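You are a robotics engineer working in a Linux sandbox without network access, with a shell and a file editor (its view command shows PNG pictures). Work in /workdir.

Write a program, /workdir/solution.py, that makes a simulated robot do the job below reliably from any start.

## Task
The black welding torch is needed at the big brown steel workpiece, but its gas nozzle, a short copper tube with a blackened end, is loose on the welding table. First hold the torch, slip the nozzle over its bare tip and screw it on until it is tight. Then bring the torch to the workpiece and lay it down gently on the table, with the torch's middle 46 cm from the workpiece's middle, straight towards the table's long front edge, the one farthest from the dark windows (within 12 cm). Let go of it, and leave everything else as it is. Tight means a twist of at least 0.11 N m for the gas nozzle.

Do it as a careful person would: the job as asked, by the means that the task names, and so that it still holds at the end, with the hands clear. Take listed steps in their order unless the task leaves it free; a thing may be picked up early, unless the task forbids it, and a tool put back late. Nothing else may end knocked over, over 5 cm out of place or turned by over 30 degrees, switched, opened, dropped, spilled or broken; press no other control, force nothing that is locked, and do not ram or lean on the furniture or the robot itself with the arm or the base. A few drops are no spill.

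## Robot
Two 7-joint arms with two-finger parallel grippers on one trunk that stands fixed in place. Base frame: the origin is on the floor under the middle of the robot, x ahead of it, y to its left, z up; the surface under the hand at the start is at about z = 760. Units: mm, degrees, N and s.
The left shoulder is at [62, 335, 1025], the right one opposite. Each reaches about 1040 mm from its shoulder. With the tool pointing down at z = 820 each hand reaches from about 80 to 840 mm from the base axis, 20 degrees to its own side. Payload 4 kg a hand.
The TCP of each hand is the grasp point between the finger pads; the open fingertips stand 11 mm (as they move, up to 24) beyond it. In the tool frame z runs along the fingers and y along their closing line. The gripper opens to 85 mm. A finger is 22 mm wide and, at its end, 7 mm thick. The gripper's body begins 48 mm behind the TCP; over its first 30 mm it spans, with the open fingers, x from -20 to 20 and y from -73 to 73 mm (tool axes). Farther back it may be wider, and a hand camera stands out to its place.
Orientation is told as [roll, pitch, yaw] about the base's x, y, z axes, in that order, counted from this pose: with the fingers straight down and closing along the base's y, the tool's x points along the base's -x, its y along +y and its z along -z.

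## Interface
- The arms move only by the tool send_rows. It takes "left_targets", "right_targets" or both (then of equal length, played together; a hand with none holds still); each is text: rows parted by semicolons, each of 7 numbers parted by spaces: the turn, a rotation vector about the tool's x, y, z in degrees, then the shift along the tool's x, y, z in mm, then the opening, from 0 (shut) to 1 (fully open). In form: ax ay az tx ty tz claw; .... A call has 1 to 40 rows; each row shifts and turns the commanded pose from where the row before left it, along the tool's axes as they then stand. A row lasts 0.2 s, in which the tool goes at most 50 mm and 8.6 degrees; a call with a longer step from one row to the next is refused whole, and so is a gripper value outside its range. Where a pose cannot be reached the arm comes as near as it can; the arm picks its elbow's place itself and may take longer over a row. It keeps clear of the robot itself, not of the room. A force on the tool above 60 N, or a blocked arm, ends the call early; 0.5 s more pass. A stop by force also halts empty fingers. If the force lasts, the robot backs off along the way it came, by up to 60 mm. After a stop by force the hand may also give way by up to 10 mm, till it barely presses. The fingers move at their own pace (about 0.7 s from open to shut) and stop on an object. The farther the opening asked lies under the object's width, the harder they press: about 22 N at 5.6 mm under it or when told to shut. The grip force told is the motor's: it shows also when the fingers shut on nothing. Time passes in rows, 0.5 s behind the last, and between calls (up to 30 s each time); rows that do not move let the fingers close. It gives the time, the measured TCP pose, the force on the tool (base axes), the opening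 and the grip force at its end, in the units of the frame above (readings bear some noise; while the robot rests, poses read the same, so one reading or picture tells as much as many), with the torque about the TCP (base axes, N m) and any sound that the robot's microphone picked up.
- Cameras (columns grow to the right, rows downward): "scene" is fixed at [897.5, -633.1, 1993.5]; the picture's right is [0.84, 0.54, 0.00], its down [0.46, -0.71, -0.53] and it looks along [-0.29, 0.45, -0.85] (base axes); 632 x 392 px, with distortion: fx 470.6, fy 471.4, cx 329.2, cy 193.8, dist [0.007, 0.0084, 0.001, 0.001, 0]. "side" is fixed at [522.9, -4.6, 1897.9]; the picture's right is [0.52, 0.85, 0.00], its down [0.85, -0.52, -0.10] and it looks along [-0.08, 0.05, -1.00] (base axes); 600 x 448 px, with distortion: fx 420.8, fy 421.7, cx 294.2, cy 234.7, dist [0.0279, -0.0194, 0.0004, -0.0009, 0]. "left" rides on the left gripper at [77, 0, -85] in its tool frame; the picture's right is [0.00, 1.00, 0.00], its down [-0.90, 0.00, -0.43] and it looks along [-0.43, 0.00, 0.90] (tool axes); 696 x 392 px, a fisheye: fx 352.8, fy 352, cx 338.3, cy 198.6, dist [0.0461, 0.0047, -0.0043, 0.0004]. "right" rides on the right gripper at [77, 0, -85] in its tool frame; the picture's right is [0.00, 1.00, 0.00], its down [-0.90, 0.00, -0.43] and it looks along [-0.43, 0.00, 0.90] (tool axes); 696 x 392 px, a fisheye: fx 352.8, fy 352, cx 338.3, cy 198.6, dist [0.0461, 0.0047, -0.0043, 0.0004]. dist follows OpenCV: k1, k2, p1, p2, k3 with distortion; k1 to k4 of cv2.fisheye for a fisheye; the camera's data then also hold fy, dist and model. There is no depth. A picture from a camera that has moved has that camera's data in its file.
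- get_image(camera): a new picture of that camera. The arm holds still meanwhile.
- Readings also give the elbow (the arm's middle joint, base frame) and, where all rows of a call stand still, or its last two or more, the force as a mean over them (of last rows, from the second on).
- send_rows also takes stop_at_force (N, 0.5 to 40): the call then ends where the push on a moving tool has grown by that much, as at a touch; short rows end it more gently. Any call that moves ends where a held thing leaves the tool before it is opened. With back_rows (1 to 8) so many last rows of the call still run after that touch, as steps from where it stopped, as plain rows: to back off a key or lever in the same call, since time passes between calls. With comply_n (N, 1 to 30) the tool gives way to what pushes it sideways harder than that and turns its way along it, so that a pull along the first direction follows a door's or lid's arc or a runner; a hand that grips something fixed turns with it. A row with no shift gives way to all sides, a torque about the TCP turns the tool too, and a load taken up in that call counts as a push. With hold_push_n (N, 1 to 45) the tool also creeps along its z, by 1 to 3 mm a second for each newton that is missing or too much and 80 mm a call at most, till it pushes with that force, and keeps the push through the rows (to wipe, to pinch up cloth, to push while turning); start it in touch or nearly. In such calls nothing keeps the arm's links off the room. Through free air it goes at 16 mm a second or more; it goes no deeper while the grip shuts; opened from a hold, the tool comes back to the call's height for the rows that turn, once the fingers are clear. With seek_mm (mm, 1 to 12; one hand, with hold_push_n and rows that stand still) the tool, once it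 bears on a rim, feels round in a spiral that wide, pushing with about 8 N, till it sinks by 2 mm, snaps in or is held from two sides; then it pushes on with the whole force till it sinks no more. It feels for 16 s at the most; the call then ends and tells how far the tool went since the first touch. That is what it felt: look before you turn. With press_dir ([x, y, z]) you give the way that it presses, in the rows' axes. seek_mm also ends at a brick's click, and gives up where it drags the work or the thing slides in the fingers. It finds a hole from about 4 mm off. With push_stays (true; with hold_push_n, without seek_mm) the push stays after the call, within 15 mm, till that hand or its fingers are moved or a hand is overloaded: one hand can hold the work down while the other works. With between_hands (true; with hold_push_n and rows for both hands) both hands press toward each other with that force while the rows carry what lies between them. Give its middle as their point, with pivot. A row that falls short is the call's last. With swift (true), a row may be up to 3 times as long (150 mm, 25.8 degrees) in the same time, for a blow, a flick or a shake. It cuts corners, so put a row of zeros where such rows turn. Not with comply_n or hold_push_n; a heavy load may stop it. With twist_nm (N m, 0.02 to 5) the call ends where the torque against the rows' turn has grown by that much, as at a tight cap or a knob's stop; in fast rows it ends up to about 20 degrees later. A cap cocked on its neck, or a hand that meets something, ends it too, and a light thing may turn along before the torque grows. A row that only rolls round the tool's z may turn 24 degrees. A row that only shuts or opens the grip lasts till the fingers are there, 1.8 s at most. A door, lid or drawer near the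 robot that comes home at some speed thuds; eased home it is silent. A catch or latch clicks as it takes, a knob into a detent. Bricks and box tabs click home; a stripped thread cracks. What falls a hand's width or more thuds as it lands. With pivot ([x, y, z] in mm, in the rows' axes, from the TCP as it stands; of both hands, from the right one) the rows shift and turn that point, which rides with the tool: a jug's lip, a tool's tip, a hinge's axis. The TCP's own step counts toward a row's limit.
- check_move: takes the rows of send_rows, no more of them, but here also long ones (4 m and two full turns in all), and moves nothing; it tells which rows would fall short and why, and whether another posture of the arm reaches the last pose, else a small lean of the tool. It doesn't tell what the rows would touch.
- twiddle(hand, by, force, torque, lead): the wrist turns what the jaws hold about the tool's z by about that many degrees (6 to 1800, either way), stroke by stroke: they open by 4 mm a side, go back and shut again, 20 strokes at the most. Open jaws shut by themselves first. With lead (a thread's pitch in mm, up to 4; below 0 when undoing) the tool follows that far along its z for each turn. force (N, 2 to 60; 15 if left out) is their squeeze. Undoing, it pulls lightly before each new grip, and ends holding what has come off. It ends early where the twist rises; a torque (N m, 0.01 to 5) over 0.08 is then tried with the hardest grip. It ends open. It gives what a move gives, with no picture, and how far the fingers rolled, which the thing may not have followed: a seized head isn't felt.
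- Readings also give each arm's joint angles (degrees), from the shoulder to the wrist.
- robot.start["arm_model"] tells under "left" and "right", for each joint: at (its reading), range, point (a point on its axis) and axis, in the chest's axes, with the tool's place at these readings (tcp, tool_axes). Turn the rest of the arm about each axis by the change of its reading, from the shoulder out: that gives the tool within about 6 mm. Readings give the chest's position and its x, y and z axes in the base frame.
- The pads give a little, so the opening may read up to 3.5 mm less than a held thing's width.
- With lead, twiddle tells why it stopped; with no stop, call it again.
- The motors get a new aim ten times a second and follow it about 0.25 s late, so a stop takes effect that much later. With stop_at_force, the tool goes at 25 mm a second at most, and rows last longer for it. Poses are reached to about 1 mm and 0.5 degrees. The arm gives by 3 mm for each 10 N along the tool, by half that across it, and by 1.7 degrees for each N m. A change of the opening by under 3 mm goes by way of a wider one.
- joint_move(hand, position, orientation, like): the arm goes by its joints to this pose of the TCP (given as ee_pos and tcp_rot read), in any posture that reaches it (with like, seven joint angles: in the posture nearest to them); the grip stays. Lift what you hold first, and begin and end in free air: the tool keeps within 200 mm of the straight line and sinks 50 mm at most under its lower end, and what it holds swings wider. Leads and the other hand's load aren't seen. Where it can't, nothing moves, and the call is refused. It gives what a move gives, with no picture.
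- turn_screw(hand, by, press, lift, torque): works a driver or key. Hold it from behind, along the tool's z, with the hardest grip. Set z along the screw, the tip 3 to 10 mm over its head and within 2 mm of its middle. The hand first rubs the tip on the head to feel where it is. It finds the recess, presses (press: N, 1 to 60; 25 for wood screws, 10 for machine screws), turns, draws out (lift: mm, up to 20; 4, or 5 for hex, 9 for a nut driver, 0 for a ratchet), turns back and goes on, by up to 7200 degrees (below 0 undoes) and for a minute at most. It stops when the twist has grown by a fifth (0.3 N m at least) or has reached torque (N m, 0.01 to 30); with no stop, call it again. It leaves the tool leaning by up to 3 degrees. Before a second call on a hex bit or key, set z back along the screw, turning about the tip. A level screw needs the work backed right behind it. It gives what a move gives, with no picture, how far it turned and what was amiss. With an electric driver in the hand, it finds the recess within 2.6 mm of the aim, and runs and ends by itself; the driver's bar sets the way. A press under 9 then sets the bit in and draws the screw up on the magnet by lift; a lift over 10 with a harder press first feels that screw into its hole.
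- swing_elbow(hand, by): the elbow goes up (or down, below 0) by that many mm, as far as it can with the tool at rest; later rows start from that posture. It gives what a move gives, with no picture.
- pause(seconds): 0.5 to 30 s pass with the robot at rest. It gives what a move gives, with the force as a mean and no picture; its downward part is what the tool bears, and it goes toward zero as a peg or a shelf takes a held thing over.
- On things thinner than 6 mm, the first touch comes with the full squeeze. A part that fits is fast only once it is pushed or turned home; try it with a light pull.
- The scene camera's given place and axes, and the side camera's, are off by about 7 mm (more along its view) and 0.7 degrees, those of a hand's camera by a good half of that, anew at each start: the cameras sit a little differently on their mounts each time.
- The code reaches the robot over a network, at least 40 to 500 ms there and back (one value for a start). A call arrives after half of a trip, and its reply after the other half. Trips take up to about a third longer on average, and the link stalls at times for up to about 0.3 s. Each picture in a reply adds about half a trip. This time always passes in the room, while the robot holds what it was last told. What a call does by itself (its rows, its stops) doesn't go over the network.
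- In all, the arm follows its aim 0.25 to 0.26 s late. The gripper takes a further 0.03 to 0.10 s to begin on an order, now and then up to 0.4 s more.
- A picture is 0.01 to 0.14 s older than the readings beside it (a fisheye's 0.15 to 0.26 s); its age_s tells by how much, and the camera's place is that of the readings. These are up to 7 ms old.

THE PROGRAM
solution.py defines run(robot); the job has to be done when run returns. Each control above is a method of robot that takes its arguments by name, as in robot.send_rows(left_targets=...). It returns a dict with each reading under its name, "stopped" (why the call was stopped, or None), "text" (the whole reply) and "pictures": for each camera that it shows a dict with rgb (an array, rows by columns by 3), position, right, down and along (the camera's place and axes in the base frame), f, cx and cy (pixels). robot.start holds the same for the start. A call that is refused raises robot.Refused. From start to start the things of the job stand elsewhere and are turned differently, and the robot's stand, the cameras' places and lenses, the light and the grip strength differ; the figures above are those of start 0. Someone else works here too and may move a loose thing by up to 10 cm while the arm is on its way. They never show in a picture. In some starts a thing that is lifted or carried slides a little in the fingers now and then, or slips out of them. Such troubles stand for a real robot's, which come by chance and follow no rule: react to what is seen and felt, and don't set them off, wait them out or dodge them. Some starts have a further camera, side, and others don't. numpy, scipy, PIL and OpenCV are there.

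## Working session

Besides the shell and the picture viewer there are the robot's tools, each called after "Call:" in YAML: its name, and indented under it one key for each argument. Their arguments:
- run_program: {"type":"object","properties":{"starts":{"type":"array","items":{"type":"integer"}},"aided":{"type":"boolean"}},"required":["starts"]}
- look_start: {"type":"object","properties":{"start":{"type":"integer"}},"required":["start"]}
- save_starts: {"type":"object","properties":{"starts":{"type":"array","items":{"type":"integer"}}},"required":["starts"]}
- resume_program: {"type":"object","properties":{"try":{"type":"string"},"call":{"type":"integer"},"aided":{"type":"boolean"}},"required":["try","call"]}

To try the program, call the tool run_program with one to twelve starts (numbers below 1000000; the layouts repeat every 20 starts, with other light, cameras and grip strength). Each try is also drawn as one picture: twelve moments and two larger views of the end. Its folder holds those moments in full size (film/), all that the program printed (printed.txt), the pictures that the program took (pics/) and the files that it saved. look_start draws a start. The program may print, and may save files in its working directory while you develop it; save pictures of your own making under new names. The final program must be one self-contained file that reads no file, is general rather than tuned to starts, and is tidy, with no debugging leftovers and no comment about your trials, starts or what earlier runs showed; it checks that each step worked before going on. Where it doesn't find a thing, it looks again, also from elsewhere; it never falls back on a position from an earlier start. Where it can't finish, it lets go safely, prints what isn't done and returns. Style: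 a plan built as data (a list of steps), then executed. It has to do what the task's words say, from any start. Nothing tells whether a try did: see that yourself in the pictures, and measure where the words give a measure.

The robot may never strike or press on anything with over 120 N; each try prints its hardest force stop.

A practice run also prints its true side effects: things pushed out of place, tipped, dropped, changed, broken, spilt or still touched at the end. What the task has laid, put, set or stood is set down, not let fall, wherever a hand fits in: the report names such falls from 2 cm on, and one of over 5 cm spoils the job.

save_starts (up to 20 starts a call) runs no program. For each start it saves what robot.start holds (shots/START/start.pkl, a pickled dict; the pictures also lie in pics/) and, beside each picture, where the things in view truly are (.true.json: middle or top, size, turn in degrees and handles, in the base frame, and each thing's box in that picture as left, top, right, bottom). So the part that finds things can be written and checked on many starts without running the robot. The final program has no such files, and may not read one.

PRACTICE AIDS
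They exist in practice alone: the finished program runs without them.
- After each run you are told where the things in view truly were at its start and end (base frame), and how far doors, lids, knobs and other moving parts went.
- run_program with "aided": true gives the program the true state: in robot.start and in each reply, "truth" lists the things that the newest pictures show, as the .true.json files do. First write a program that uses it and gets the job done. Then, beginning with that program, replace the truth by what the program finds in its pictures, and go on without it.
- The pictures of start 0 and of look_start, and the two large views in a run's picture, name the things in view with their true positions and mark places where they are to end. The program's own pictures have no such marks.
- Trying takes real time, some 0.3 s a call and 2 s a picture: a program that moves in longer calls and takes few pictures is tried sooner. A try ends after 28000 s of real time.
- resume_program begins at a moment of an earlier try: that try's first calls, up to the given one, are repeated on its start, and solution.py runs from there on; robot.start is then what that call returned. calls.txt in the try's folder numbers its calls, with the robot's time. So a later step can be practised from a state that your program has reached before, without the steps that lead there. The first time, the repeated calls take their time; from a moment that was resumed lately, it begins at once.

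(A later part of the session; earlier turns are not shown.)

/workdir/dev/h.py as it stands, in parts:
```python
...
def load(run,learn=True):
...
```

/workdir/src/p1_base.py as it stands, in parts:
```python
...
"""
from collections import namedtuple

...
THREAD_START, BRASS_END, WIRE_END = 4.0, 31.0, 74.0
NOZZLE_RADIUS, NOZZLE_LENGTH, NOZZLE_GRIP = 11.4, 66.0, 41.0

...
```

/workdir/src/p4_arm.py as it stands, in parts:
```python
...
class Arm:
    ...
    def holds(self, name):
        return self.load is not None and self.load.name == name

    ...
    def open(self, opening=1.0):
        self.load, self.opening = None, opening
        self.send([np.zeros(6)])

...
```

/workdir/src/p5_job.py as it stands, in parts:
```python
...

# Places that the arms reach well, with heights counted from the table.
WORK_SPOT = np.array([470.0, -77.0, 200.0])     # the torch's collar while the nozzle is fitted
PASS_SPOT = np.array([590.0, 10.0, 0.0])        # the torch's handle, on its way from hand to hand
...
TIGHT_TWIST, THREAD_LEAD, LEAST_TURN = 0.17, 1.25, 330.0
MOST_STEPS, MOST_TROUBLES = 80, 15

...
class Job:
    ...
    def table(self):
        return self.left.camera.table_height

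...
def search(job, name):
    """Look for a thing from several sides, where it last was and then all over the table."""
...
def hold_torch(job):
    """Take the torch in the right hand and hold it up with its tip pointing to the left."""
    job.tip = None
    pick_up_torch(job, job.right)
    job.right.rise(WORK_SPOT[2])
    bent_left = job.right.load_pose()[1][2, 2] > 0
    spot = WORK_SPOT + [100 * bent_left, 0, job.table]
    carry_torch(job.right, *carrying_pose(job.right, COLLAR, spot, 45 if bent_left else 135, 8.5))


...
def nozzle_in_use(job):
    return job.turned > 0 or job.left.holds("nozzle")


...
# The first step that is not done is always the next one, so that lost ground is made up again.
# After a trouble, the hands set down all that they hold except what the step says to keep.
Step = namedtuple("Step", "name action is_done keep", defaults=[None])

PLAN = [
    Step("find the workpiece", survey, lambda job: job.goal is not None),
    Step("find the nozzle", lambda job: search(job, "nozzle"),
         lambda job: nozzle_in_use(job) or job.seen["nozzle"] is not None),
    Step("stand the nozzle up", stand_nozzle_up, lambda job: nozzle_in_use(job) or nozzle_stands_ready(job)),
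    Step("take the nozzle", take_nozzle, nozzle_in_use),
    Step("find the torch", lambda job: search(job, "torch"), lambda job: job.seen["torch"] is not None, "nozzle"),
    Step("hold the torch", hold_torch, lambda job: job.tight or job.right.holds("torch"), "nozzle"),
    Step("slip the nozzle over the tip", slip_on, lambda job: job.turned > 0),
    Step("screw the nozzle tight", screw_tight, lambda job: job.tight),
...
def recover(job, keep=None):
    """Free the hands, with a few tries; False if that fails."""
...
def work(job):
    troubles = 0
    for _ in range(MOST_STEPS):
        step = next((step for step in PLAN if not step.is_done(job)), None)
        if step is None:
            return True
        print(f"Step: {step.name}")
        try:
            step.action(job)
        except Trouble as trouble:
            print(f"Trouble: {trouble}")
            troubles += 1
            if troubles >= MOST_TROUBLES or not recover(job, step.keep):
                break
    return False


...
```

```bash
cd /workdir && cat build.sh && cat src/p9_dev.py && cat runs/045_start109/pics/227_left.json | head -40 && python3 - <<'E'
import json,glob,os
for s in (109,118):
    print('==',s)
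    for f in sorted(glob.glob(f'runs/045_start{s}/pics/*.json'))[:75]:
        if 'true' in f: continue
        d=json.load(open(f))
        print(os.path.basename(f),[round(v) for v in d['position']],[round(v,2) for v in d['along']])
E
```

```text
#!/bin/bash
# usage: build.sh [final | extra dev files]
cd /workdir
if [ "$1" = final ]; then cat src/p[1-5]_*.py > solution.py; else cat src/p[1-5]_*.py src/p9_dev.py "$@" > solution.py; fi
python3 -c "import ast;ast.parse(open('solution.py').read())"


# ===== development harness =====
import pickle, sys, traceback, os
np.set_printoptions(precision=2, suppress=True, linewidth=170)
class Spy:
    def __init__(s, robot):
        s.robot = robot; s.start = robot.start; s.Refused = robot.Refused; s.shots = []; s.n = 0; s.log = open('log.txt', 'w'); s.job = None; s.last0 = s.start
    def __getattr__(s, name):
        def call(**kw):
            d0 = getattr(s.robot, name)(**kw); s.n += 1; s.last = {**getattr(s, 'last0', s.start), 'truth': None, **d0}; s.last0 = d = s.last
            h = kw.get('hand') or kw.get('camera') or ('left' if 'left_targets' in kw else 'right' if 'right_targets' in kw else 'left')
            extra = [l for l in d['text'].split('\n') if not l.startswith(('left_', 'right_', 'chest', 'clock', 'left joints', 'right joints', 'truth'))]
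            if name == 'get_image': extra = []
            g = lambda k: d.get(h + '_' + k)
            s.log.write(f"{s.n} {d['clock']} {name} {h} p{g('ee_pos')} r{g('tcp_rot')} F{d0.get(h + '_mean force') or g('ft_force')} T{g('ft_torque')} w{d.get('left_grip_width')},{d.get('right_grip_width')} J{g('joint angles')} E{g('elbow')} {extra}\n"); s.log.flush()
            extra = [e for e in extra if not e.startswith('stops so far')]
            if extra: print('   #', s.n, d['clock'], name, h, str(extra).replace('the force on the tool changed by as much as was asked', 'touch').split('; the commanded')[0][:200], g('ee_pos'), g('ft_force'))
            if name == 'get_image':
                s.shots.append(dict(n=s.n, cam=h, pic=d['pictures'][h], state={k: v for k, v in d.items() if k != 'pictures'}))
                T = {t['name']: t for t in d.get('truth') or []}; out = []
                for arm in ('left', 'right'):
                    p = np.array(d[arm + '_ee_pos']); A = to_axes(d[arm + '_tcp_rot'])
                    if 'gas nozzle' in T and np.linalg.norm(T['gas nozzle']['centre'] - p) < 40: out.append(f"noz in {arm} {A.T @ (T['gas nozzle']['centre'] - p)}")
                    if 'welding torch' in T and 'torch trigger' in T and np.linalg.norm(T['welding torch']['handles'][0] - p) < 50:
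                        G = np.array(T['welding torch']['handles'][0]); ey = -unit(T['torch trigger']['axis']); ex = unit(np.array(T['welding torch']['centre']) - G - 37.5 * ey)
                        out.append(f"torch in {arm} {A.T @ (G - p)} ex {A.T @ ex} ey {A.T @ ey}")
                if T: print('   # pic', s.n, d['clock'], h, 'G', T.get('welding torch', {}).get('handles'), 'mid', T.get('welding torch', {}).get('centre'), 'noz', T.get('gas nozzle', {}).get('centre'), T.get('gas nozzle', {}).get('tilt'), *out)
            return d0
        return call
def snapshot(job, spy, tag):
    import copy
    st = {k: v for k, v in job.__dict__.items() if k not in ('left', 'right')}
    plain = lambda v: (type(v).__name__, tuple(v)) if isinstance(v, tuple) and hasattr(v, '_fields') else ('', v)
    st['seen'] = {k: plain(v) for k, v in st['seen'].items()}
    st = {k: plain(v) for k, v in st.items()}
    arms = {}
    for a in (job.left, job.right):
        c = a.camera
        arms[a.name] = dict(aim=a.aim, opening=a.opening, load=plain(a.load), cam={k: v for k, v in c.__dict__.items() if k not in ('sightings', 'guide')}, sight=[(v.tcp, v.axes, v.width, h) for v, h in c.sightings])
    pickle.dump((st, arms, {k: v for k, v in job.left.readings.items() if k != 'pictures'}), open(f'state_{spy.n}.pkl', 'wb'))
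def restore(spy, path):
    st, arms, rd = pickle.load(open(path, 'rb'))
    un = lambda t: globals()[t[0]](*t[1]) if t[0] else t[1]
    job = Job.__new__(Job); job.__dict__.update({k: un(v) for k, v in st.items()})
    for name, a in arms.items():
        arm = Arm.__new__(Arm); c = Camera.__new__(Camera); c.__dict__.update(a['cam'])
        c.sightings = [(View(c, np.zeros((1, 1, 3)), p, A, w), h) for p, A, w, h in a['sight']]
        arm.__dict__.update(side=1 if name=='left' else -1, shoulder=SHOULDER*[1,1 if name=='left' else -1,1], robot=spy, name=name, readings=rd, aim=a['aim'], opening=a['opening'], load=un(a['load']), camera=c); setattr(job, name, arm)
    job.left.other, job.right.other = job.right, job.left
    job.left.camera.guide = None; job.right.camera.guide = job.left.camera
    job.seen = {k: un(v) for k, v in job.seen.items()}
    return job
RESUME = None
def traced(name, show):
    f = globals()[name]
    def g(*a, **k):
        r = f(*a, **k); print('   #', name, None if r is None else str(show(r)).replace('array', '').replace('np.float64', '')); return r
    globals()[name] = g
traced('find_workpiece', lambda r: r - [460, 0, 0]); traced('find_tip', lambda r: (r.origin, r.axis)); traced('find_held_nozzle', lambda r: (r[0], r[1][:, 2]))
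traced('find_nozzle', lambda r: (r.origin + 33 * r.axis, r.axis)); traced('find_torch', lambda r: (r.origin, round(bearing(r.axes[:, 0]), 1), 'bend', np.sign(r.axes[2, 2])))
FINDERS.update(nozzle=find_nozzle, torch=find_torch)
_feel = Fitting.feel
def feel(s, a, b, f):
    r = _feel(s, a, b, f); print('   # feel', round(a, 1), round(b, 1), s.offset, '->', r and round(r, 1), s.arm.reading('mean force') - s.free_force); return r
Fitting.feel = feel
def run(robot):
    spy = Spy(robot)
    if RESUME: job = restore(spy, '/workdir/runs/%s/state_%d.pkl' % RESUME); spy.n = RESUME[1]
    else: job = Job(spy)
    for i, step in enumerate(PLAN):
        def wrap(j, f=step.action):
            snapshot(j, spy, f.__name__); print('   # call', spy.n, 'clock', j.left.readings['clock']); return f(j)
        PLAN[i] = step._replace(action=wrap)
    try:
        print('   # result', globals().get('experiment', work)(job), 'goal', job.goal, 'clock', job.left.readings['clock'], 'calls', spy.n)
    except Exception:
        traceback.print_exc(file=sys.stdout)
    finally:
        for a in (job.left, job.right): print('   # calib', a.name, a.camera.mount_error, a.camera.grid)
        pickle.dump(dict(start=robot.start, shots=spy.shots), open('shots.pkl', 'wb'))
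{"position": [512.3, 191.1, 929.6], "right": [0.7061, -0.0547, 0.7059], "down": [-0.65, 0.3455, 0.6768], "along": [-0.2809, -0.9368, 0.2085], "f": 352.8, "cx": 338.3, "cy": 198.6, "fy": 352.0, "dist": [0.0461, 0.0047, -0.0043, 0.0004], "model": "fisheye", "age_s": 0.214}== 109
000_left.json [376, 81, 1151] [0.43, -0.0, -0.9]
000_right.json [358, -324, 1143] [0.43, -0.0, -0.9]
000_scene.json [952, 462, 1601] [-0.46, -0.44, -0.77]
000_side.json [873, -64, 2170] [-0.27, 0.06, -0.96]
004_left.json [508, 329, 1168] [0.89, 0.0, -0.45]
007_left.json [550, 220, 1169] [0.88, 0.16, -0.45]
011_right.json [430, -476, 1144] [-0.0, 0.43, -0.9]
015_left.json [551, -143, 1024] [-0.0, 0.43, -0.9]
018_left.json [549, -108, 940] [-0.0, 0.43, -0.9]
031_left.json [344, -10, 1044] [0.41, 0.12, -0.9]
035_left.json [379, 1, 970] [0.74, -0.21, -0.64]
038_left.json [414, -10, 886] [0.74, -0.2, -0.64]
054_left.json [571, -37, 1025] [-0.0, 0.43, -0.9]
057_left.json [571, 0, 943] [-0.0, 0.43, -0.9]
068_right.json [683, -214, 1007] [-0.3, -0.31, -0.9]
071_right.json [659, -242, 924] [-0.3, -0.31, -0.9]
080_left.json [518, 177, 1036] [-0.29, -0.88, -0.39]
084_left.json [517, 189, 926] [-0.28, -0.93, 0.22]
087_left.json [410, 172, 919] [0.32, -0.92, 0.25]
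091_left.json [394, 166, 999] [0.42, -0.88, -0.21]
103_right.json [658, -240, 994] [-0.29, -0.32, -0.9]
115_left.json [571, -37, 1025] [0.0, 0.43, -0.9]
118_left.json [572, 7, 939] [-0.0, 0.43, -0.9]
127_left.json [418, 16, 1044] [0.4, 0.17, -0.9]
131_left.json [583, 264, 971] [0.13, -0.76, -0.63]
134_left.json [590, 231, 885] [0.14, -0.76, -0.64]
144_left.json [464, 43, 1045] [0.38, 0.21, -0.9]
148_left.json [585, 242, 972] [0.17, -0.75, -0.64]
151_left.json [595, 207, 885] [0.17, -0.75, -0.64]
166_left.json [422, 24, 1045] [0.39, 0.18, -0.9]
170_left.json [557, -120, 970] [0.06, 0.77, -0.64]
173_left.json [561, -82, 885] [0.05, 0.77, -0.63]
182_left.json [412, -30, 1044] [0.41, 0.14, -0.9]
185_left.json [719, 175, 971] [-0.62, -0.47, -0.64]
188_left.json [705, 152, 885] [-0.6, -0.48, -0.64]
202_left.json [571, -37, 1026] [-0.0, 0.43, -0.9]
205_left.json [570, 0, 942] [-0.0, 0.43, -0.9]
213_right.json [695, -225, 1008] [-0.32, -0.28, -0.9]
216_right.json [663, -250, 924] [-0.32, -0.28, -0.9]
224_left.json [515, 180, 1041] [-0.28, -0.88, -0.39]
227_left.json [512, 191, 930] [-0.28, -0.94, 0.21]
238_right.json [663, -250, 993] [-0.32, -0.29, -0.9]
243_left.json [308, 33, 1045] [0.4, 0.14, -0.9]
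246_left.json [491, -79, 1044] [-0.06, 0.43, -0.9]
249_left.json [441, 251, 1045] [0.07, -0.42, -0.9]
254_right.json [340, 7, 1046] [0.41, -0.12, -0.9]
257_right.json [518, 127, 1045] [-0.05, -0.43, -0.9]
261_right.json [482, -206, 1045] [0.05, 0.43, -0.9]
264_right.json [391, -202, 1045] [0.28, -0.33, -0.9]
267_right.json [606, -201, 1045] [-0.27, -0.33, -0.9]
271_right.json [394, -459, 1045] [0.27, 0.33, -0.9]
274_right.json [628, -136, 1045] [0.31, -0.29, -0.9]
277_right.json [761, -126, 1045] [-0.23, -0.36, -0.9]
281_right.json [659, -390, 1045] [0.23, 0.36, -0.9]
285_left.json [340, -7, 1045] [0.41, 0.12, -0.9]
288_left.json [518, -126, 1045] [-0.05, 0.43, -0.9]
291_left.json [483, 205, 1045] [0.05, -0.43, -0.9]
295_left.json [392, 203, 1045] [0.28, 0.32, -0.9]
298_left.json [606, 200, 1045] [-0.27, 0.33, -0.9]
301_left.json [395, 458, 1044] [0.28, -0.33, -0.9]
305_left.json [628, 136, 1045] [0.31, 0.29, -0.9]
308_left.json [762, 126, 1045] [-0.24, 0.36, -0.9]
311_left.json [660, 390, 1045] [0.23, -0.36, -0.9]
317_left.json [308, 33, 1045] [0.4, 0.14, -0.9]
320_left.json [492, -79, 1044] [-0.07, 0.43, -0.9]
323_left.json [442, 251, 1044] [0.06, -0.43, -0.9]
328_right.json [340, 7, 1046] [0.41, -0.12, -0.9]
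331_right.json [518, 126, 1046] [-0.05, -0.43, -0.9]
334_right.json [482, -205, 1045] [0.05, 0.43, -0.9]
337_right.json [392, -203, 1046] [0.28, -0.33, -0.9]
341_right.json [606, -200, 1046] [-0.27, -0.33, -0.9]
344_right.json [394, -458, 1045] [0.28, 0.33, -0.9]
347_right.json [628, -136, 1045] [0.31, -0.29, -0.9]
350_right.json [761, -126, 1045] [-0.23, -0.36, -0.9]
354_right.json [659, -389, 1045] [0.23, 0.37, -0.9]
== 118
000_left.json [370, 109, 1174] [0.43, -0.0, -0.9]
000_right.json [403, -255, 1152] [0.43, -0.0, -0.9]
000_scene.json [1048, 774, 1763] [-0.42, -0.56, -0.71]
000_side.json [706, 130, 2172] [-0.14, -0.08, -0.99]
004_left.json [508, 331, 1170] [0.9, -0.0, -0.45]
007_left.json [549, 222, 1170] [0.88, 0.15, -0.45]
011_right.json [430, -477, 1145] [-0.0, 0.43, -0.9]
015_left.json [501, -100, 1026] [0.0, 0.43, -0.9]
018_left.json [500, -55, 941] [0.0, 0.42, -0.91]
028_right.json [636, -166, 1009] [-0.3, -0.31, -0.9]
032_right.json [610, -194, 924] [-0.3, -0.31, -0.9]
042_right.json [427, -140, 1045] [0.33, -0.28, -0.9]
046_right.json [620, -161, 1008] [-0.3, -0.31, -0.9]
050_right.json [599, -193, 925] [-0.3, -0.31, -0.9]
059_left.json [522, 181, 1038] [-0.29, -0.87, -0.39]
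063_left.json [520, 194, 932] [-0.3, -0.93, 0.21]
067_left.json [408, 176, 926] [0.32, -0.92, 0.23]
070_left.json [392, 170, 1007] [0.42, -0.88, -0.23]
078_right.json [598, -190, 996] [-0.3, -0.31, -0.9]
089_left.json [571, -36, 1026] [0.0, 0.43, -0.91]
092_left.json [573, 5, 941] [0.0, 0.43, -0.9]
102_left.json [418, 14, 1044] [0.4, 0.17, -0.9]
105_left.json [736, 47, 1010] [-0.43, 0.05, -0.9]
109_left.json [700, 49, 925] [-0.42, 0.06, -0.91]
122_left.json [410, 5, 971] [0.7, 0.32, -0.64]
125_left.json [444, 19, 886] [0.7, 0.33, -0.64]
134_left.json [383, 6, 1045] [0.4, 0.15, -0.9]
138_left.json [534, 3, 971] [-0.53, 0.55, -0.64]
141_left.json [508, 30, 886] [-0.53, 0.55, -0.64]
150_left.json [277, 53, 1045] [0.41, 0.13, -0.9]
153_left.json [377, 12, 970] [-0.1, 0.77, -0.63]
156_left.json [371, 49, 886] [-0.09, 0.77, -0.64]
170_left.json [572, -36, 1026] [0.0, 0.43, -0.9]
173_left.json [572, 1, 942] [0.0, 0.43, -0.9]
182_left.json [418, 11, 1044] [0.4, 0.17, -0.9]
185_left.json [572, -38, 1026] [-0.0, 0.43, -0.9]
189_left.json [572, 0, 940] [0.0, 0.43, -0.9]
199_left.json [415, 17, 1045] [0.4, 0.17, -0.9]
202_left.json [590, -85, 970] [-0.05, 0.77, -0.63]
205_left.json [618, -72, 885] [-0.07, 0.77, -0.64]
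214_left.json [450, -22, 1045] [0.4, 0.16, -0.9]
217_left.json [633, -30, 970] [-0.02, 0.77, -0.64]
220_left.json [671, -21, 887] [-0.02, 0.77, -0.64]
234_left.json [572, -36, 1026] [-0.0, 0.43, -0.9]
237_left.json [574, 4, 941] [0.0, 0.43, -0.9]
245_left.json [419, 14, 1045] [0.4, 0.17, -0.9]
249_left.json [573, -36, 1026] [-0.0, 0.43, -0.9]
252_left.json [572, 4, 940] [0.0, 0.43, -0.9]
260_right.json [630, -173, 1009] [-0.32, -0.29, -0.9]
263_right.json [602, -199, 925] [-0.32, -0.28, -0.9]
270_left.json [514, 184, 1041] [-0.28, -0.87, -0.4]
274_left.json [514, 194, 933] [-0.28, -0.94, 0.2]
277_left.json [406, 175, 928] [0.33, -0.92, 0.23]
280_left.json [388, 170, 1008] [0.42, -0.88, -0.23]
319_right.json [613, -41, 994] [-0.18, 0.39, -0.9]
323_left.json [644, -78, 1008] [-0.21, 0.37, -0.9]
327_left.json [624, -44, 922] [-0.22, 0.37, -0.9]
338_left.json [726, 217, 988] [-0.11, 0.43, -0.9]
```

View /workdir/runs/045_start118/film.png

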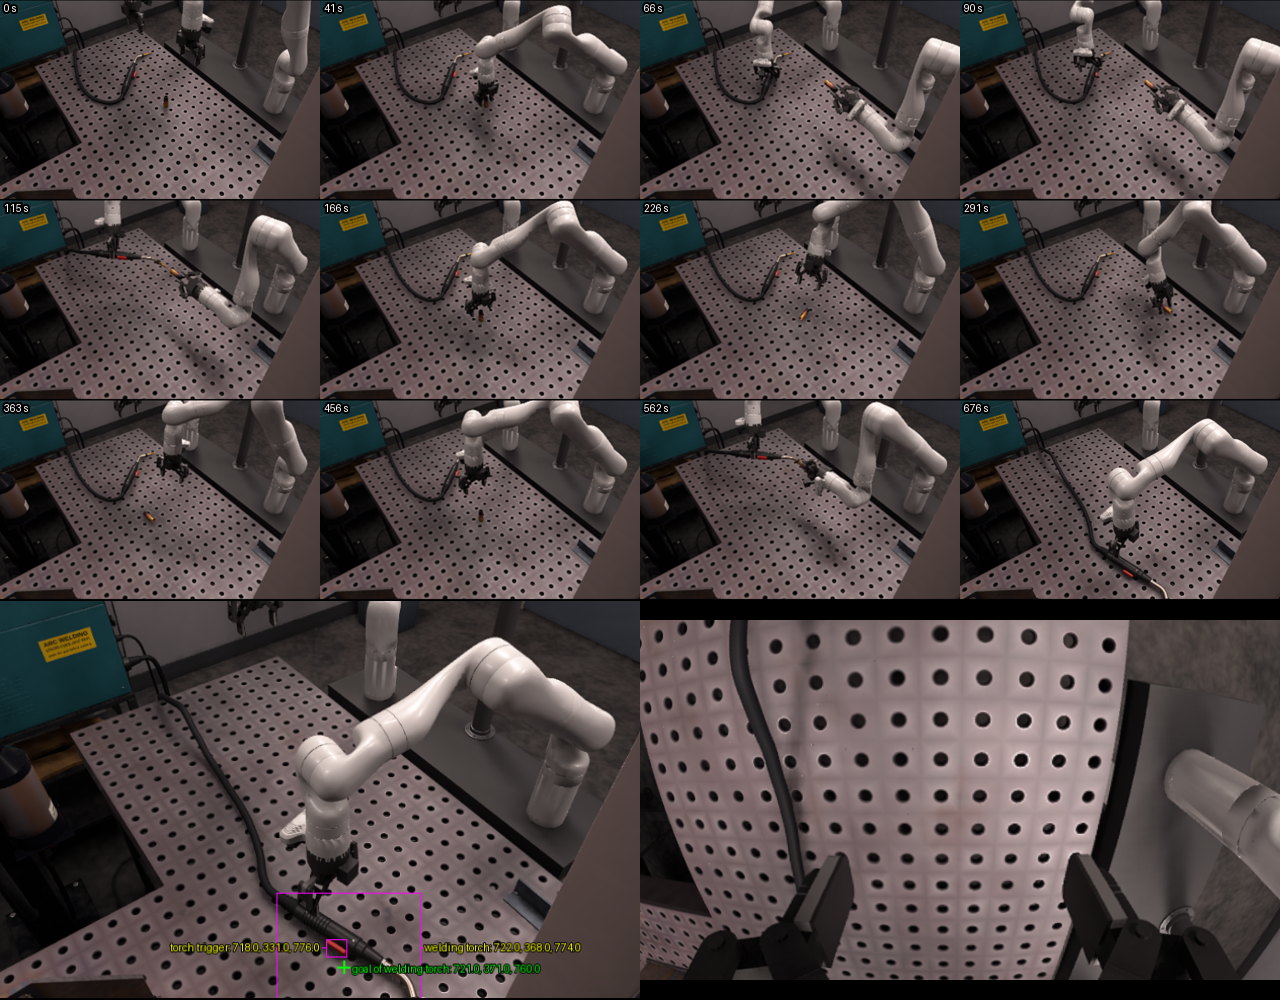

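```bash
cd /workdir && mkdir -p dev/src_v1 && cp src/*.py dev/src_v1/ && python3 - <<'E'
import re
def sub(path, old, new):
    s=open(path).read(); assert s.count(old)==1,(path,old,s.count(old)); open(path,'w').write(s.replace(old,new))
sub('src/p1_base.py','NOZZLE_RADIUS, NOZZLE_LENGTH, NOZZLE_GRIP = 11.4, 66.0, 41.0','NOZZLE_RADIUS, NOZZLE_GRIP = 11.4, 41.0')
sub('src/p1_base.py','from collections import namedtuple','from collections import Counter, namedtuple')
p='src/p5_job.py'
sub(p,'# Places that the arms reach well, with heights counted from the table.','# Places that the arms reach well, far from the table\'s edges, with heights counted from the table.')
sub(p,'WORK_SPOT = np.array([470.0, -77.0, 200.0])','WORK_SPOT = np.array([550.0, -77.0, 200.0])')
sub(p,'''    spot = WORK_SPOT + [100 * bent_left, 0, job.table]
''','''    spot = WORK_SPOT + job.table * Z
''')
sub(p,'MOST_STEPS, MOST_TROUBLES = 80, 15','MOST_STEPS = 120')
sub(p,'''# After a trouble, the hands set down all that they hold except what the step says to keep.
Step = namedtuple("Step", "name action is_done keep", defaults=[None])
''','''# After a trouble, the hands set down all that they hold except what the step says to keep.
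# The job is given up when a step has failed as often as it has tries.
Step = namedtuple("Step", "name action is_done keep tries", defaults=[None, 12])
''')
sub(p,'''survey, lambda job: job.goal is not None),''','''survey, lambda job: job.goal is not None, tries=4),''')
sub(p,'''nozzle_in_use(job) or job.seen["nozzle"] is not None),''','''nozzle_in_use(job) or job.seen["nozzle"] is not None, tries=3),''')
sub(p,'''    Step("find the torch", lambda job: search(job, "torch"), lambda job: job.seen["torch"] is not None, "nozzle"),
''','''    Step("find the torch", lambda job: search(job, "torch"),
         lambda job: job.seen["torch"] is not None, keep="nozzle", tries=3),
''')
sub(p,'''job.right.holds("torch"), "nozzle"),''','''job.right.holds("torch"), keep="nozzle"),''')
sub(p,'''    troubles = 0
''','''    failures = Counter()
''')
sub(p,'''            troubles += 1
            if troubles >= MOST_TROUBLES or not recover(job, step.keep):''','''            failures[step.name] += 1
            if failures[step.name] >= step.tries or not recover(job, step.keep):''')
E
./build.sh && diff <(cat dev/src_v1/p[1-5]_*.py) <(cat src/p[1-5]_*.py)
```

```text
8c8
< from collections import namedtuple
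---
> from collections import Counter, namedtuple
33c33
< NOZZLE_RADIUS, NOZZLE_LENGTH, NOZZLE_GRIP = 11.4, 66.0, 41.0
---
> NOZZLE_RADIUS, NOZZLE_GRIP = 11.4, 41.0
722,723c722,723
< # Places that the arms reach well, with heights counted from the table.
< WORK_SPOT = np.array([470.0, -77.0, 200.0])     # the torch's collar while the nozzle is fitted
---
> # Places that the arms reach well, far from the table's edges, with heights counted from the table.
> WORK_SPOT = np.array([550.0, -77.0, 200.0])     # the torch's collar while the nozzle is fitted
739c739
< MOST_STEPS, MOST_TROUBLES = 80, 15
---
> MOST_STEPS = 120
949c949
<     spot = WORK_SPOT + [100 * bent_left, 0, job.table]
---
>     spot = WORK_SPOT + job.table * Z
1139c1139,1140
< Step = namedtuple("Step", "name action is_done keep", defaults=[None])
---
> # The job is given up when a step has failed as often as it has tries.
> Step = namedtuple("Step", "name action is_done keep tries", defaults=[None, 12])
1142c1143
<     Step("find the workpiece", survey, lambda job: job.goal is not None),
---
>     Step("find the workpiece", survey, lambda job: job.goal is not None, tries=4),
1144c1145
<          lambda job: nozzle_in_use(job) or job.seen["nozzle"] is not None),
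---
>          lambda job: nozzle_in_use(job) or job.seen["nozzle"] is not None, tries=3),
1147,1148c1148,1150
<     Step("find the torch", lambda job: search(job, "torch"), lambda job: job.seen["torch"] is not None, "nozzle"),
<     Step("hold the torch", hold_torch, lambda job: job.tight or job.right.holds("torch"), "nozzle"),
---
>     Step("find the torch", lambda job: search(job, "torch"),
>          lambda job: job.seen["torch"] is not None, keep="nozzle", tries=3),
>     Step("hold the torch", hold_torch, lambda job: job.tight or job.right.holds("torch"), keep="nozzle"),
1186c1188
<     troubles = 0
---
>     failures = Counter()
1196,1197c1198,1199
<             troubles += 1
<             if troubles >= MOST_TROUBLES or not recover(job, step.keep):
---
>             failures[step.name] += 1
>             if failures[step.name] >= step.tries or not recover(job, step.keep):
```

Call:
run_program:
  starts: [20,23,30]

```text
start 20: the program ran to its end; ended at 673 s after 263 calls; force stops 0; side effects: none; picture: runs/046_start20/film.png
truly, at the start (base frame, mm): welding torch middle [471.0, -327.0, 771.0], turned -90.0 degrees; welding table top [686.0, -72.0, 760.0], turned -90.0 degrees; torch trigger middle [506.0, -313.0, 774.0], slid to -0.0 (shut 0.0, open 4.0); gas nozzle middle [500.0, -30.0, 793.0], turned -90.0 degrees
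truly, at the end (base frame, mm): welding torch middle [669.0, 352.0, 774.0], turned 154.0 degrees; welding table top [686.0, -72.0, 760.0], turned -90.0 degrees; torch trigger middle [666.0, 315.0, 776.0], slid to -0.0 (shut 0.0, open 4.0); gas nozzle middle [630.0, 523.0, 772.0], turned 153.0 degrees; tee joint test piece middle [320.0, 470.0, 785.0], turned -90.0 degrees
truly, parts that move: torch trigger slides from 0 (shut) to 4 (open) mm: -0 at the start, -0 to -0 on the way, -0 at the end
slipped out of the left hand
Step: find the nozzle
   # call 158 clock 393.7
   # find_nozzle (([588.16,  86.65, 793.06]), ([0., 0., 1.]))
Step: take the nozzle
   # call 161 clock 398.6
   # find_nozzle (([588.19,  86.3 , 793.09]), ([0., 0., 1.]))
   # find_nozzle (([587.77,  85.97, 793.08]), ([0., 0., 1.]))
Step: hold the torch
   # call 171 clock 424.7
   # find_torch (([ 566.64, -285.8 ,  778.58]), (-134.9), 'bend', (-1.0))
   # find_torch (([ 566.7 , -285.51,  778.58]), (-134.7), 'bend', (-1.0))
Step: slip the nozzle over the tip
   # call 181 clock 451.0
   # find_tip (([547.24, -77.92, 957.72]), ([-0.02,  1.  ,  0.08]))
   # find_tip (([547.52, -76.74, 957.8 ]), ([-0.02,  1.  ,  0.08]))
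   # find_tip (([547.4 , -76.92, 957.89]), ([-0.01,  1.  ,  0.07]))
   # find_held_nozzle (([ 0.3 ,  0.  , 41.48]), ([0.03, 0.  , 1.  ]))
   # feel 32.0 25.0 [0. 0. 0.] -> None [ 0.27 -0.04  0.4 ]
   # feel 9.2 -5.0 [0. 0. 0.] -> 2.7 [-1.6  1.8 -0.7]
   # feel 3.3 10.0 [0. 0. 0.] -> 5.9 [ 2.49 -2.19 -0.79]
Step: screw the nozzle tight
   # call 219 clock 521.8
   # 221 564.1 twiddle left ['fingers rolled: 322.0', 'strokes: 5', 'stopped: the twist at the wrist rose to the torque asked for'] [547.7, -33.0, 960.4] [-0.3, -0.2, -0.6]
Step: pass the torch to the left hand
   # call 223 clock 567.3
   # find_torch (([598.1 ,   2.33, 778.72]), (121.2), 'bend', (-1.0))
Step: lay the torch down at the workpiece
   # call 230 clock 585.9
   # find_torch (([598.16,   2.64, 778.7 ]), (121.2), 'bend', (-1.0))
   # find_torch (([597.89,   2.22, 778.7 ]), (120.8), 'bend', (-1.0))
   # 241 616.3 send_rows left ['stopped in row 3 (left hand): the held thing left the tool [602.6, 82.3, 824.0] [0.6, -1.2, 0.5]
Trouble: the torch slipped out of the left hand
Step: find the torch
   # call 244 clock 620.6
   # find_torch (([619.48,  10.77, 778.7 ]), (123.4), 'bend', (-1.0))
Step: lay the torch down at the workpiece
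   # call 247 clock 626.6
   # find_torch (([624.45,  13.2 , 778.67]), (123.8), 'bend', (-1.0))
   # find_torch (([624.64,  12.68, 778.67]), (123.5), 'bend', (-1.0))
   # 257 662.9 send_rows left ["stopped in row 14 (left hand): touch [649.5, 305.9, 832.5] [-0.4, -6.6, -10.7]
   # find_torch (([663.44, 250.42, 778.66]), (108.4), 'bend', (-1.0))
   # result True goal [668.68 402.23 760.11] clock 672.6 calls 263
   # calib left [-1.7  -0.33  0.33 -0.16  0.06  0.23] [495.47 105.68  -0.05 760.16]
   # calib right [-1.38 -5.96  1.26 -0.08  0.53  0.01] [495.51 105.7   -0.06 760.22]

start 23: the program ran to its end; ended at 244 s after 98 calls; force stops 0; side effects: none; picture: runs/046_start23/film.png
truly, at the start (base frame, mm): welding torch middle [521.0, -327.0, 771.0], turned -90.0 degrees; welding table top [736.0, -72.0, 760.0], turned -90.0 degrees; torch trigger middle [556.0, -313.0, 774.0], slid to -0.0 (shut 0.0, open 4.0); gas nozzle middle [550.0, -30.0, 793.0], turned -90.0 degrees; tee joint test piece middle [370.0, 470.0, 785.0], turned -90.0 degrees
truly, at the end (base frame, mm): welding torch middle [770.0, 353.0, 774.0], turned 152.0 degrees; welding table top [736.0, -72.0, 760.0], turned -90.0 degrees; torch trigger middle [766.0, 315.0, 776.0], slid to -0.0 (shut 0.0, open 4.0); gas nozzle middle [738.0, 525.0, 772.0], turned -31.0 degrees
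truly, parts that move: torch trigger slides from 0 (shut) to 4 (open) mm: -0 at the start, -0 to -0 on the way, -0 at the end
Step: find the workpiece
   # call 0 clock 0.0
   # find_workpiece [768.96 394.13 760.53]
   # find_workpiece [768.55 416.07 760.52]
   # find_nozzle (([549.18, -28.97, 793.52]), ([0., 0., 1.]))
   # find_torch None
   # find_torch (([ 612.92, -288.13,  779.02]), (-134.2), 'bend', (-1.0))
Step: take the nozzle
   # call 9 clock 16.4
   # find_nozzle (([549.51, -29.64, 794.02]), ([0., 0., 1.]))
   # find_nozzle (([549.31, -29.85, 794.06]), ([0., 0., 1.]))
Step: hold the torch
   # call 19 clock 40.2
   # find_torch (([ 616.47, -285.86,  779.56]), (-134.9), 'bend', (-1.0))
   # find_torch (([ 616.54, -285.24,  779.56]), (-134.8), 'bend', (-1.0))
Step: slip the nozzle over the tip
   # call 29 clock 65.6
   # find_tip (([549.5 , -74.44, 959.24]), ([-0.  ,  1.  ,  0.08]))
   # find_tip (([550.09, -73.37, 958.84]), ([-0.  ,  1.  ,  0.08]))
   # find_tip (([549.89, -74.  , 958.58]), ([-0.  ,  1.  ,  0.08]))
   # find_held_nozzle (([-0.3 ,  0.  , 42.65]), ([0., 0., 1.]))
   # feel 32.0 25.0 [0. 0. 0.] -> None [ 0.29  0.08 -0.06]
   # feel 9.0 -5.0 [0. 0. 0.] -> -0.1 [-1.    3.   -0.77]
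   # feel 0.5 7.2 [0. 0. 0.] -> 4.4 [ 2.24 -2.07 -0.94]
Step: screw the nozzle tight
   # call 70 clock 133.4
   # 72 172.9 twiddle left ['fingers rolled: 334.0', 'strokes: 5', 'stopped: the twist at the wrist rose to the torque asked for'] [550.0, -29.1, 960.7] [0.0, 0.2, 0.7]
Step: pass the torch to the left hand
   # call 74 clock 175.8
   # find_torch (([599.42,   3.41, 779.03]), (121.6), 'bend', (-1.0))
Step: lay the torch down at the workpiece
   # call 81 clock 194.2
   # find_torch (([599.81,   3.2 , 778.95]), (121.6), 'bend', (-1.0))
   # find_torch (([599.34,   3.19, 778.95]), (121.4), 'bend', (-1.0))
   # 92 233.1 send_rows left ["stopped in row 15 (left hand): touch [709.7, 303.2, 832.4] [1.3, -5.7, -9.8]
   # find_torch (([761.15, 250.33, 778.94]), (106.3), 'bend', (-1.0))
   # result True goal [768.76 405.51 760.53] clock 243.3 calls 98
   # calib left [-2.2  -2.37 -2.06  0.2   0.04  0.23] [545.25 105.69  -0.03 760.44]
   # calib right [-4.88  4.28  2.55 -0.11  0.19 -0.13] [545.22 105.94  -0.04 760.53]

start 30: the program ran to its end; ended at 255 s after 95 calls; force stops 0; side effects: none; picture: runs/046_start30/film.png
truly, at the start (base frame, mm): welding torch middle [471.0, -227.0, 771.0], turned -90.0 degrees; welding table top [686.0, 28.0, 760.0], turned -90.0 degrees; gas nozzle middle [500.0, 70.0, 793.0], turned -90.0 degrees; torch trigger middle [506.0, -213.0, 774.0], slid to -0.0 (shut 0.0, open 4.0)
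truly, at the end (base frame, mm): welding torch middle [617.0, 396.0, 774.0], turned 158.0 degrees; welding table top [686.0, 28.0, 760.0], turned -90.0 degrees; torch trigger middle [617.0, 358.0, 776.0], slid to -0.0 (shut 0.0, open 4.0); gas nozzle middle [567.0, 564.0, 772.0], turned -25.0 degrees; tee joint test piece middle [320.0, 570.0, 785.0], turned -90.0 degrees
truly, parts that move: torch trigger slides from 0 (shut) to 4 (open) mm: -0 at the start, -0 to -0 on the way, -0 at the end
Step: find the workpiece
   # call 0 clock 0.0
   # find_workpiece [617.92 425.61 759.97]
   # find_workpiece [617.63 429.87 759.95]
   # find_nozzle (([500.53,  72.37, 792.95]), ([0., 0., 1.]))
   # find_torch None
   # find_torch None
   # find_torch (([ 564.24, -185.17,  778.45]), (-133.8), 'bend', (-1.0))
Step: take the nozzle
   # call 9 clock 24.9
   # find_nozzle (([499.5 ,  70.26, 792.83]), ([0., 0., 1.]))
   # find_nozzle (([499.54,  69.85, 793.02]), ([0., 0., 1.]))
Step: hold the torch
   # call 19 clock 50.6
   # find_torch (([ 566.9 , -185.74,  778.52]), (-134.9), 'bend', (-1.0))
   # find_torch (([ 566.52, -185.84,  778.52]), (-134.4), 'bend', (-1.0))
Step: slip the nozzle over the tip
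   # call 29 clock 75.8
   # find_tip (([549.42, -77.14, 957.67]), ([-0.01,  1.  ,  0.08]))
   # find_tip (([549.93, -76.12, 957.32]), ([-0.  ,  1.  ,  0.08]))
   # find_tip (([549.58, -76.29, 957.35]), ([-0.  ,  1.  ,  0.07]))
   # find_held_nozzle (([ 1.49,  0.  , 42.5 ]), ([0., 0., 1.]))
   # feel 32.0 25.0 [0. 0. 0.] -> None [0.52 0.04 0.17]
   # feel 8.0 -5.0 [0. 0. 0.] -> 1.5 [-0.99  3.15 -0.09]
   # feel 2.1 8.8 [0. 0. 0.] -> 4.7 [ 1.45 -2.35 -1.04]
Step: screw the nozzle tight
   # call 67 clock 141.6
   # 69 184.8 twiddle left ['fingers rolled: 349.0', 'strokes: 5', 'stopped: the twist at the wrist rose to the torque asked for'] [550.3, -31.1, 959.6] [1.0, -0.2, 0.1]
Step: pass the torch to the left hand
   # call 71 clock 187.6
   # find_torch (([592.49,  10.85, 778.78]), (119.2), 'bend', (-1.0))
Step: lay the torch down at the workpiece
   # call 78 clock 204.5
   # find_torch (([592.82,  10.4 , 778.75]), (119.3), 'bend', (-1.0))
   # find_torch (([592.15,  10.7 , 778.75]), (118.8), 'bend', (-1.0))
   # find_torch (([618.42, 293.83, 778.72]), (112.6), 'bend', (-1.0))
   # result True goal [617.77 427.93 759.96] clock 254.3 calls 95
   # calib left [-1.25 -3.16  3.65 -0.22  0.07  0.02] [495.03 103.89  -0.02 760.22]
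   # calib right [-1.96 -1.9   6.7  -0.17  0.16  0.05] [495.17 104.12  -0.04 760.28]
```

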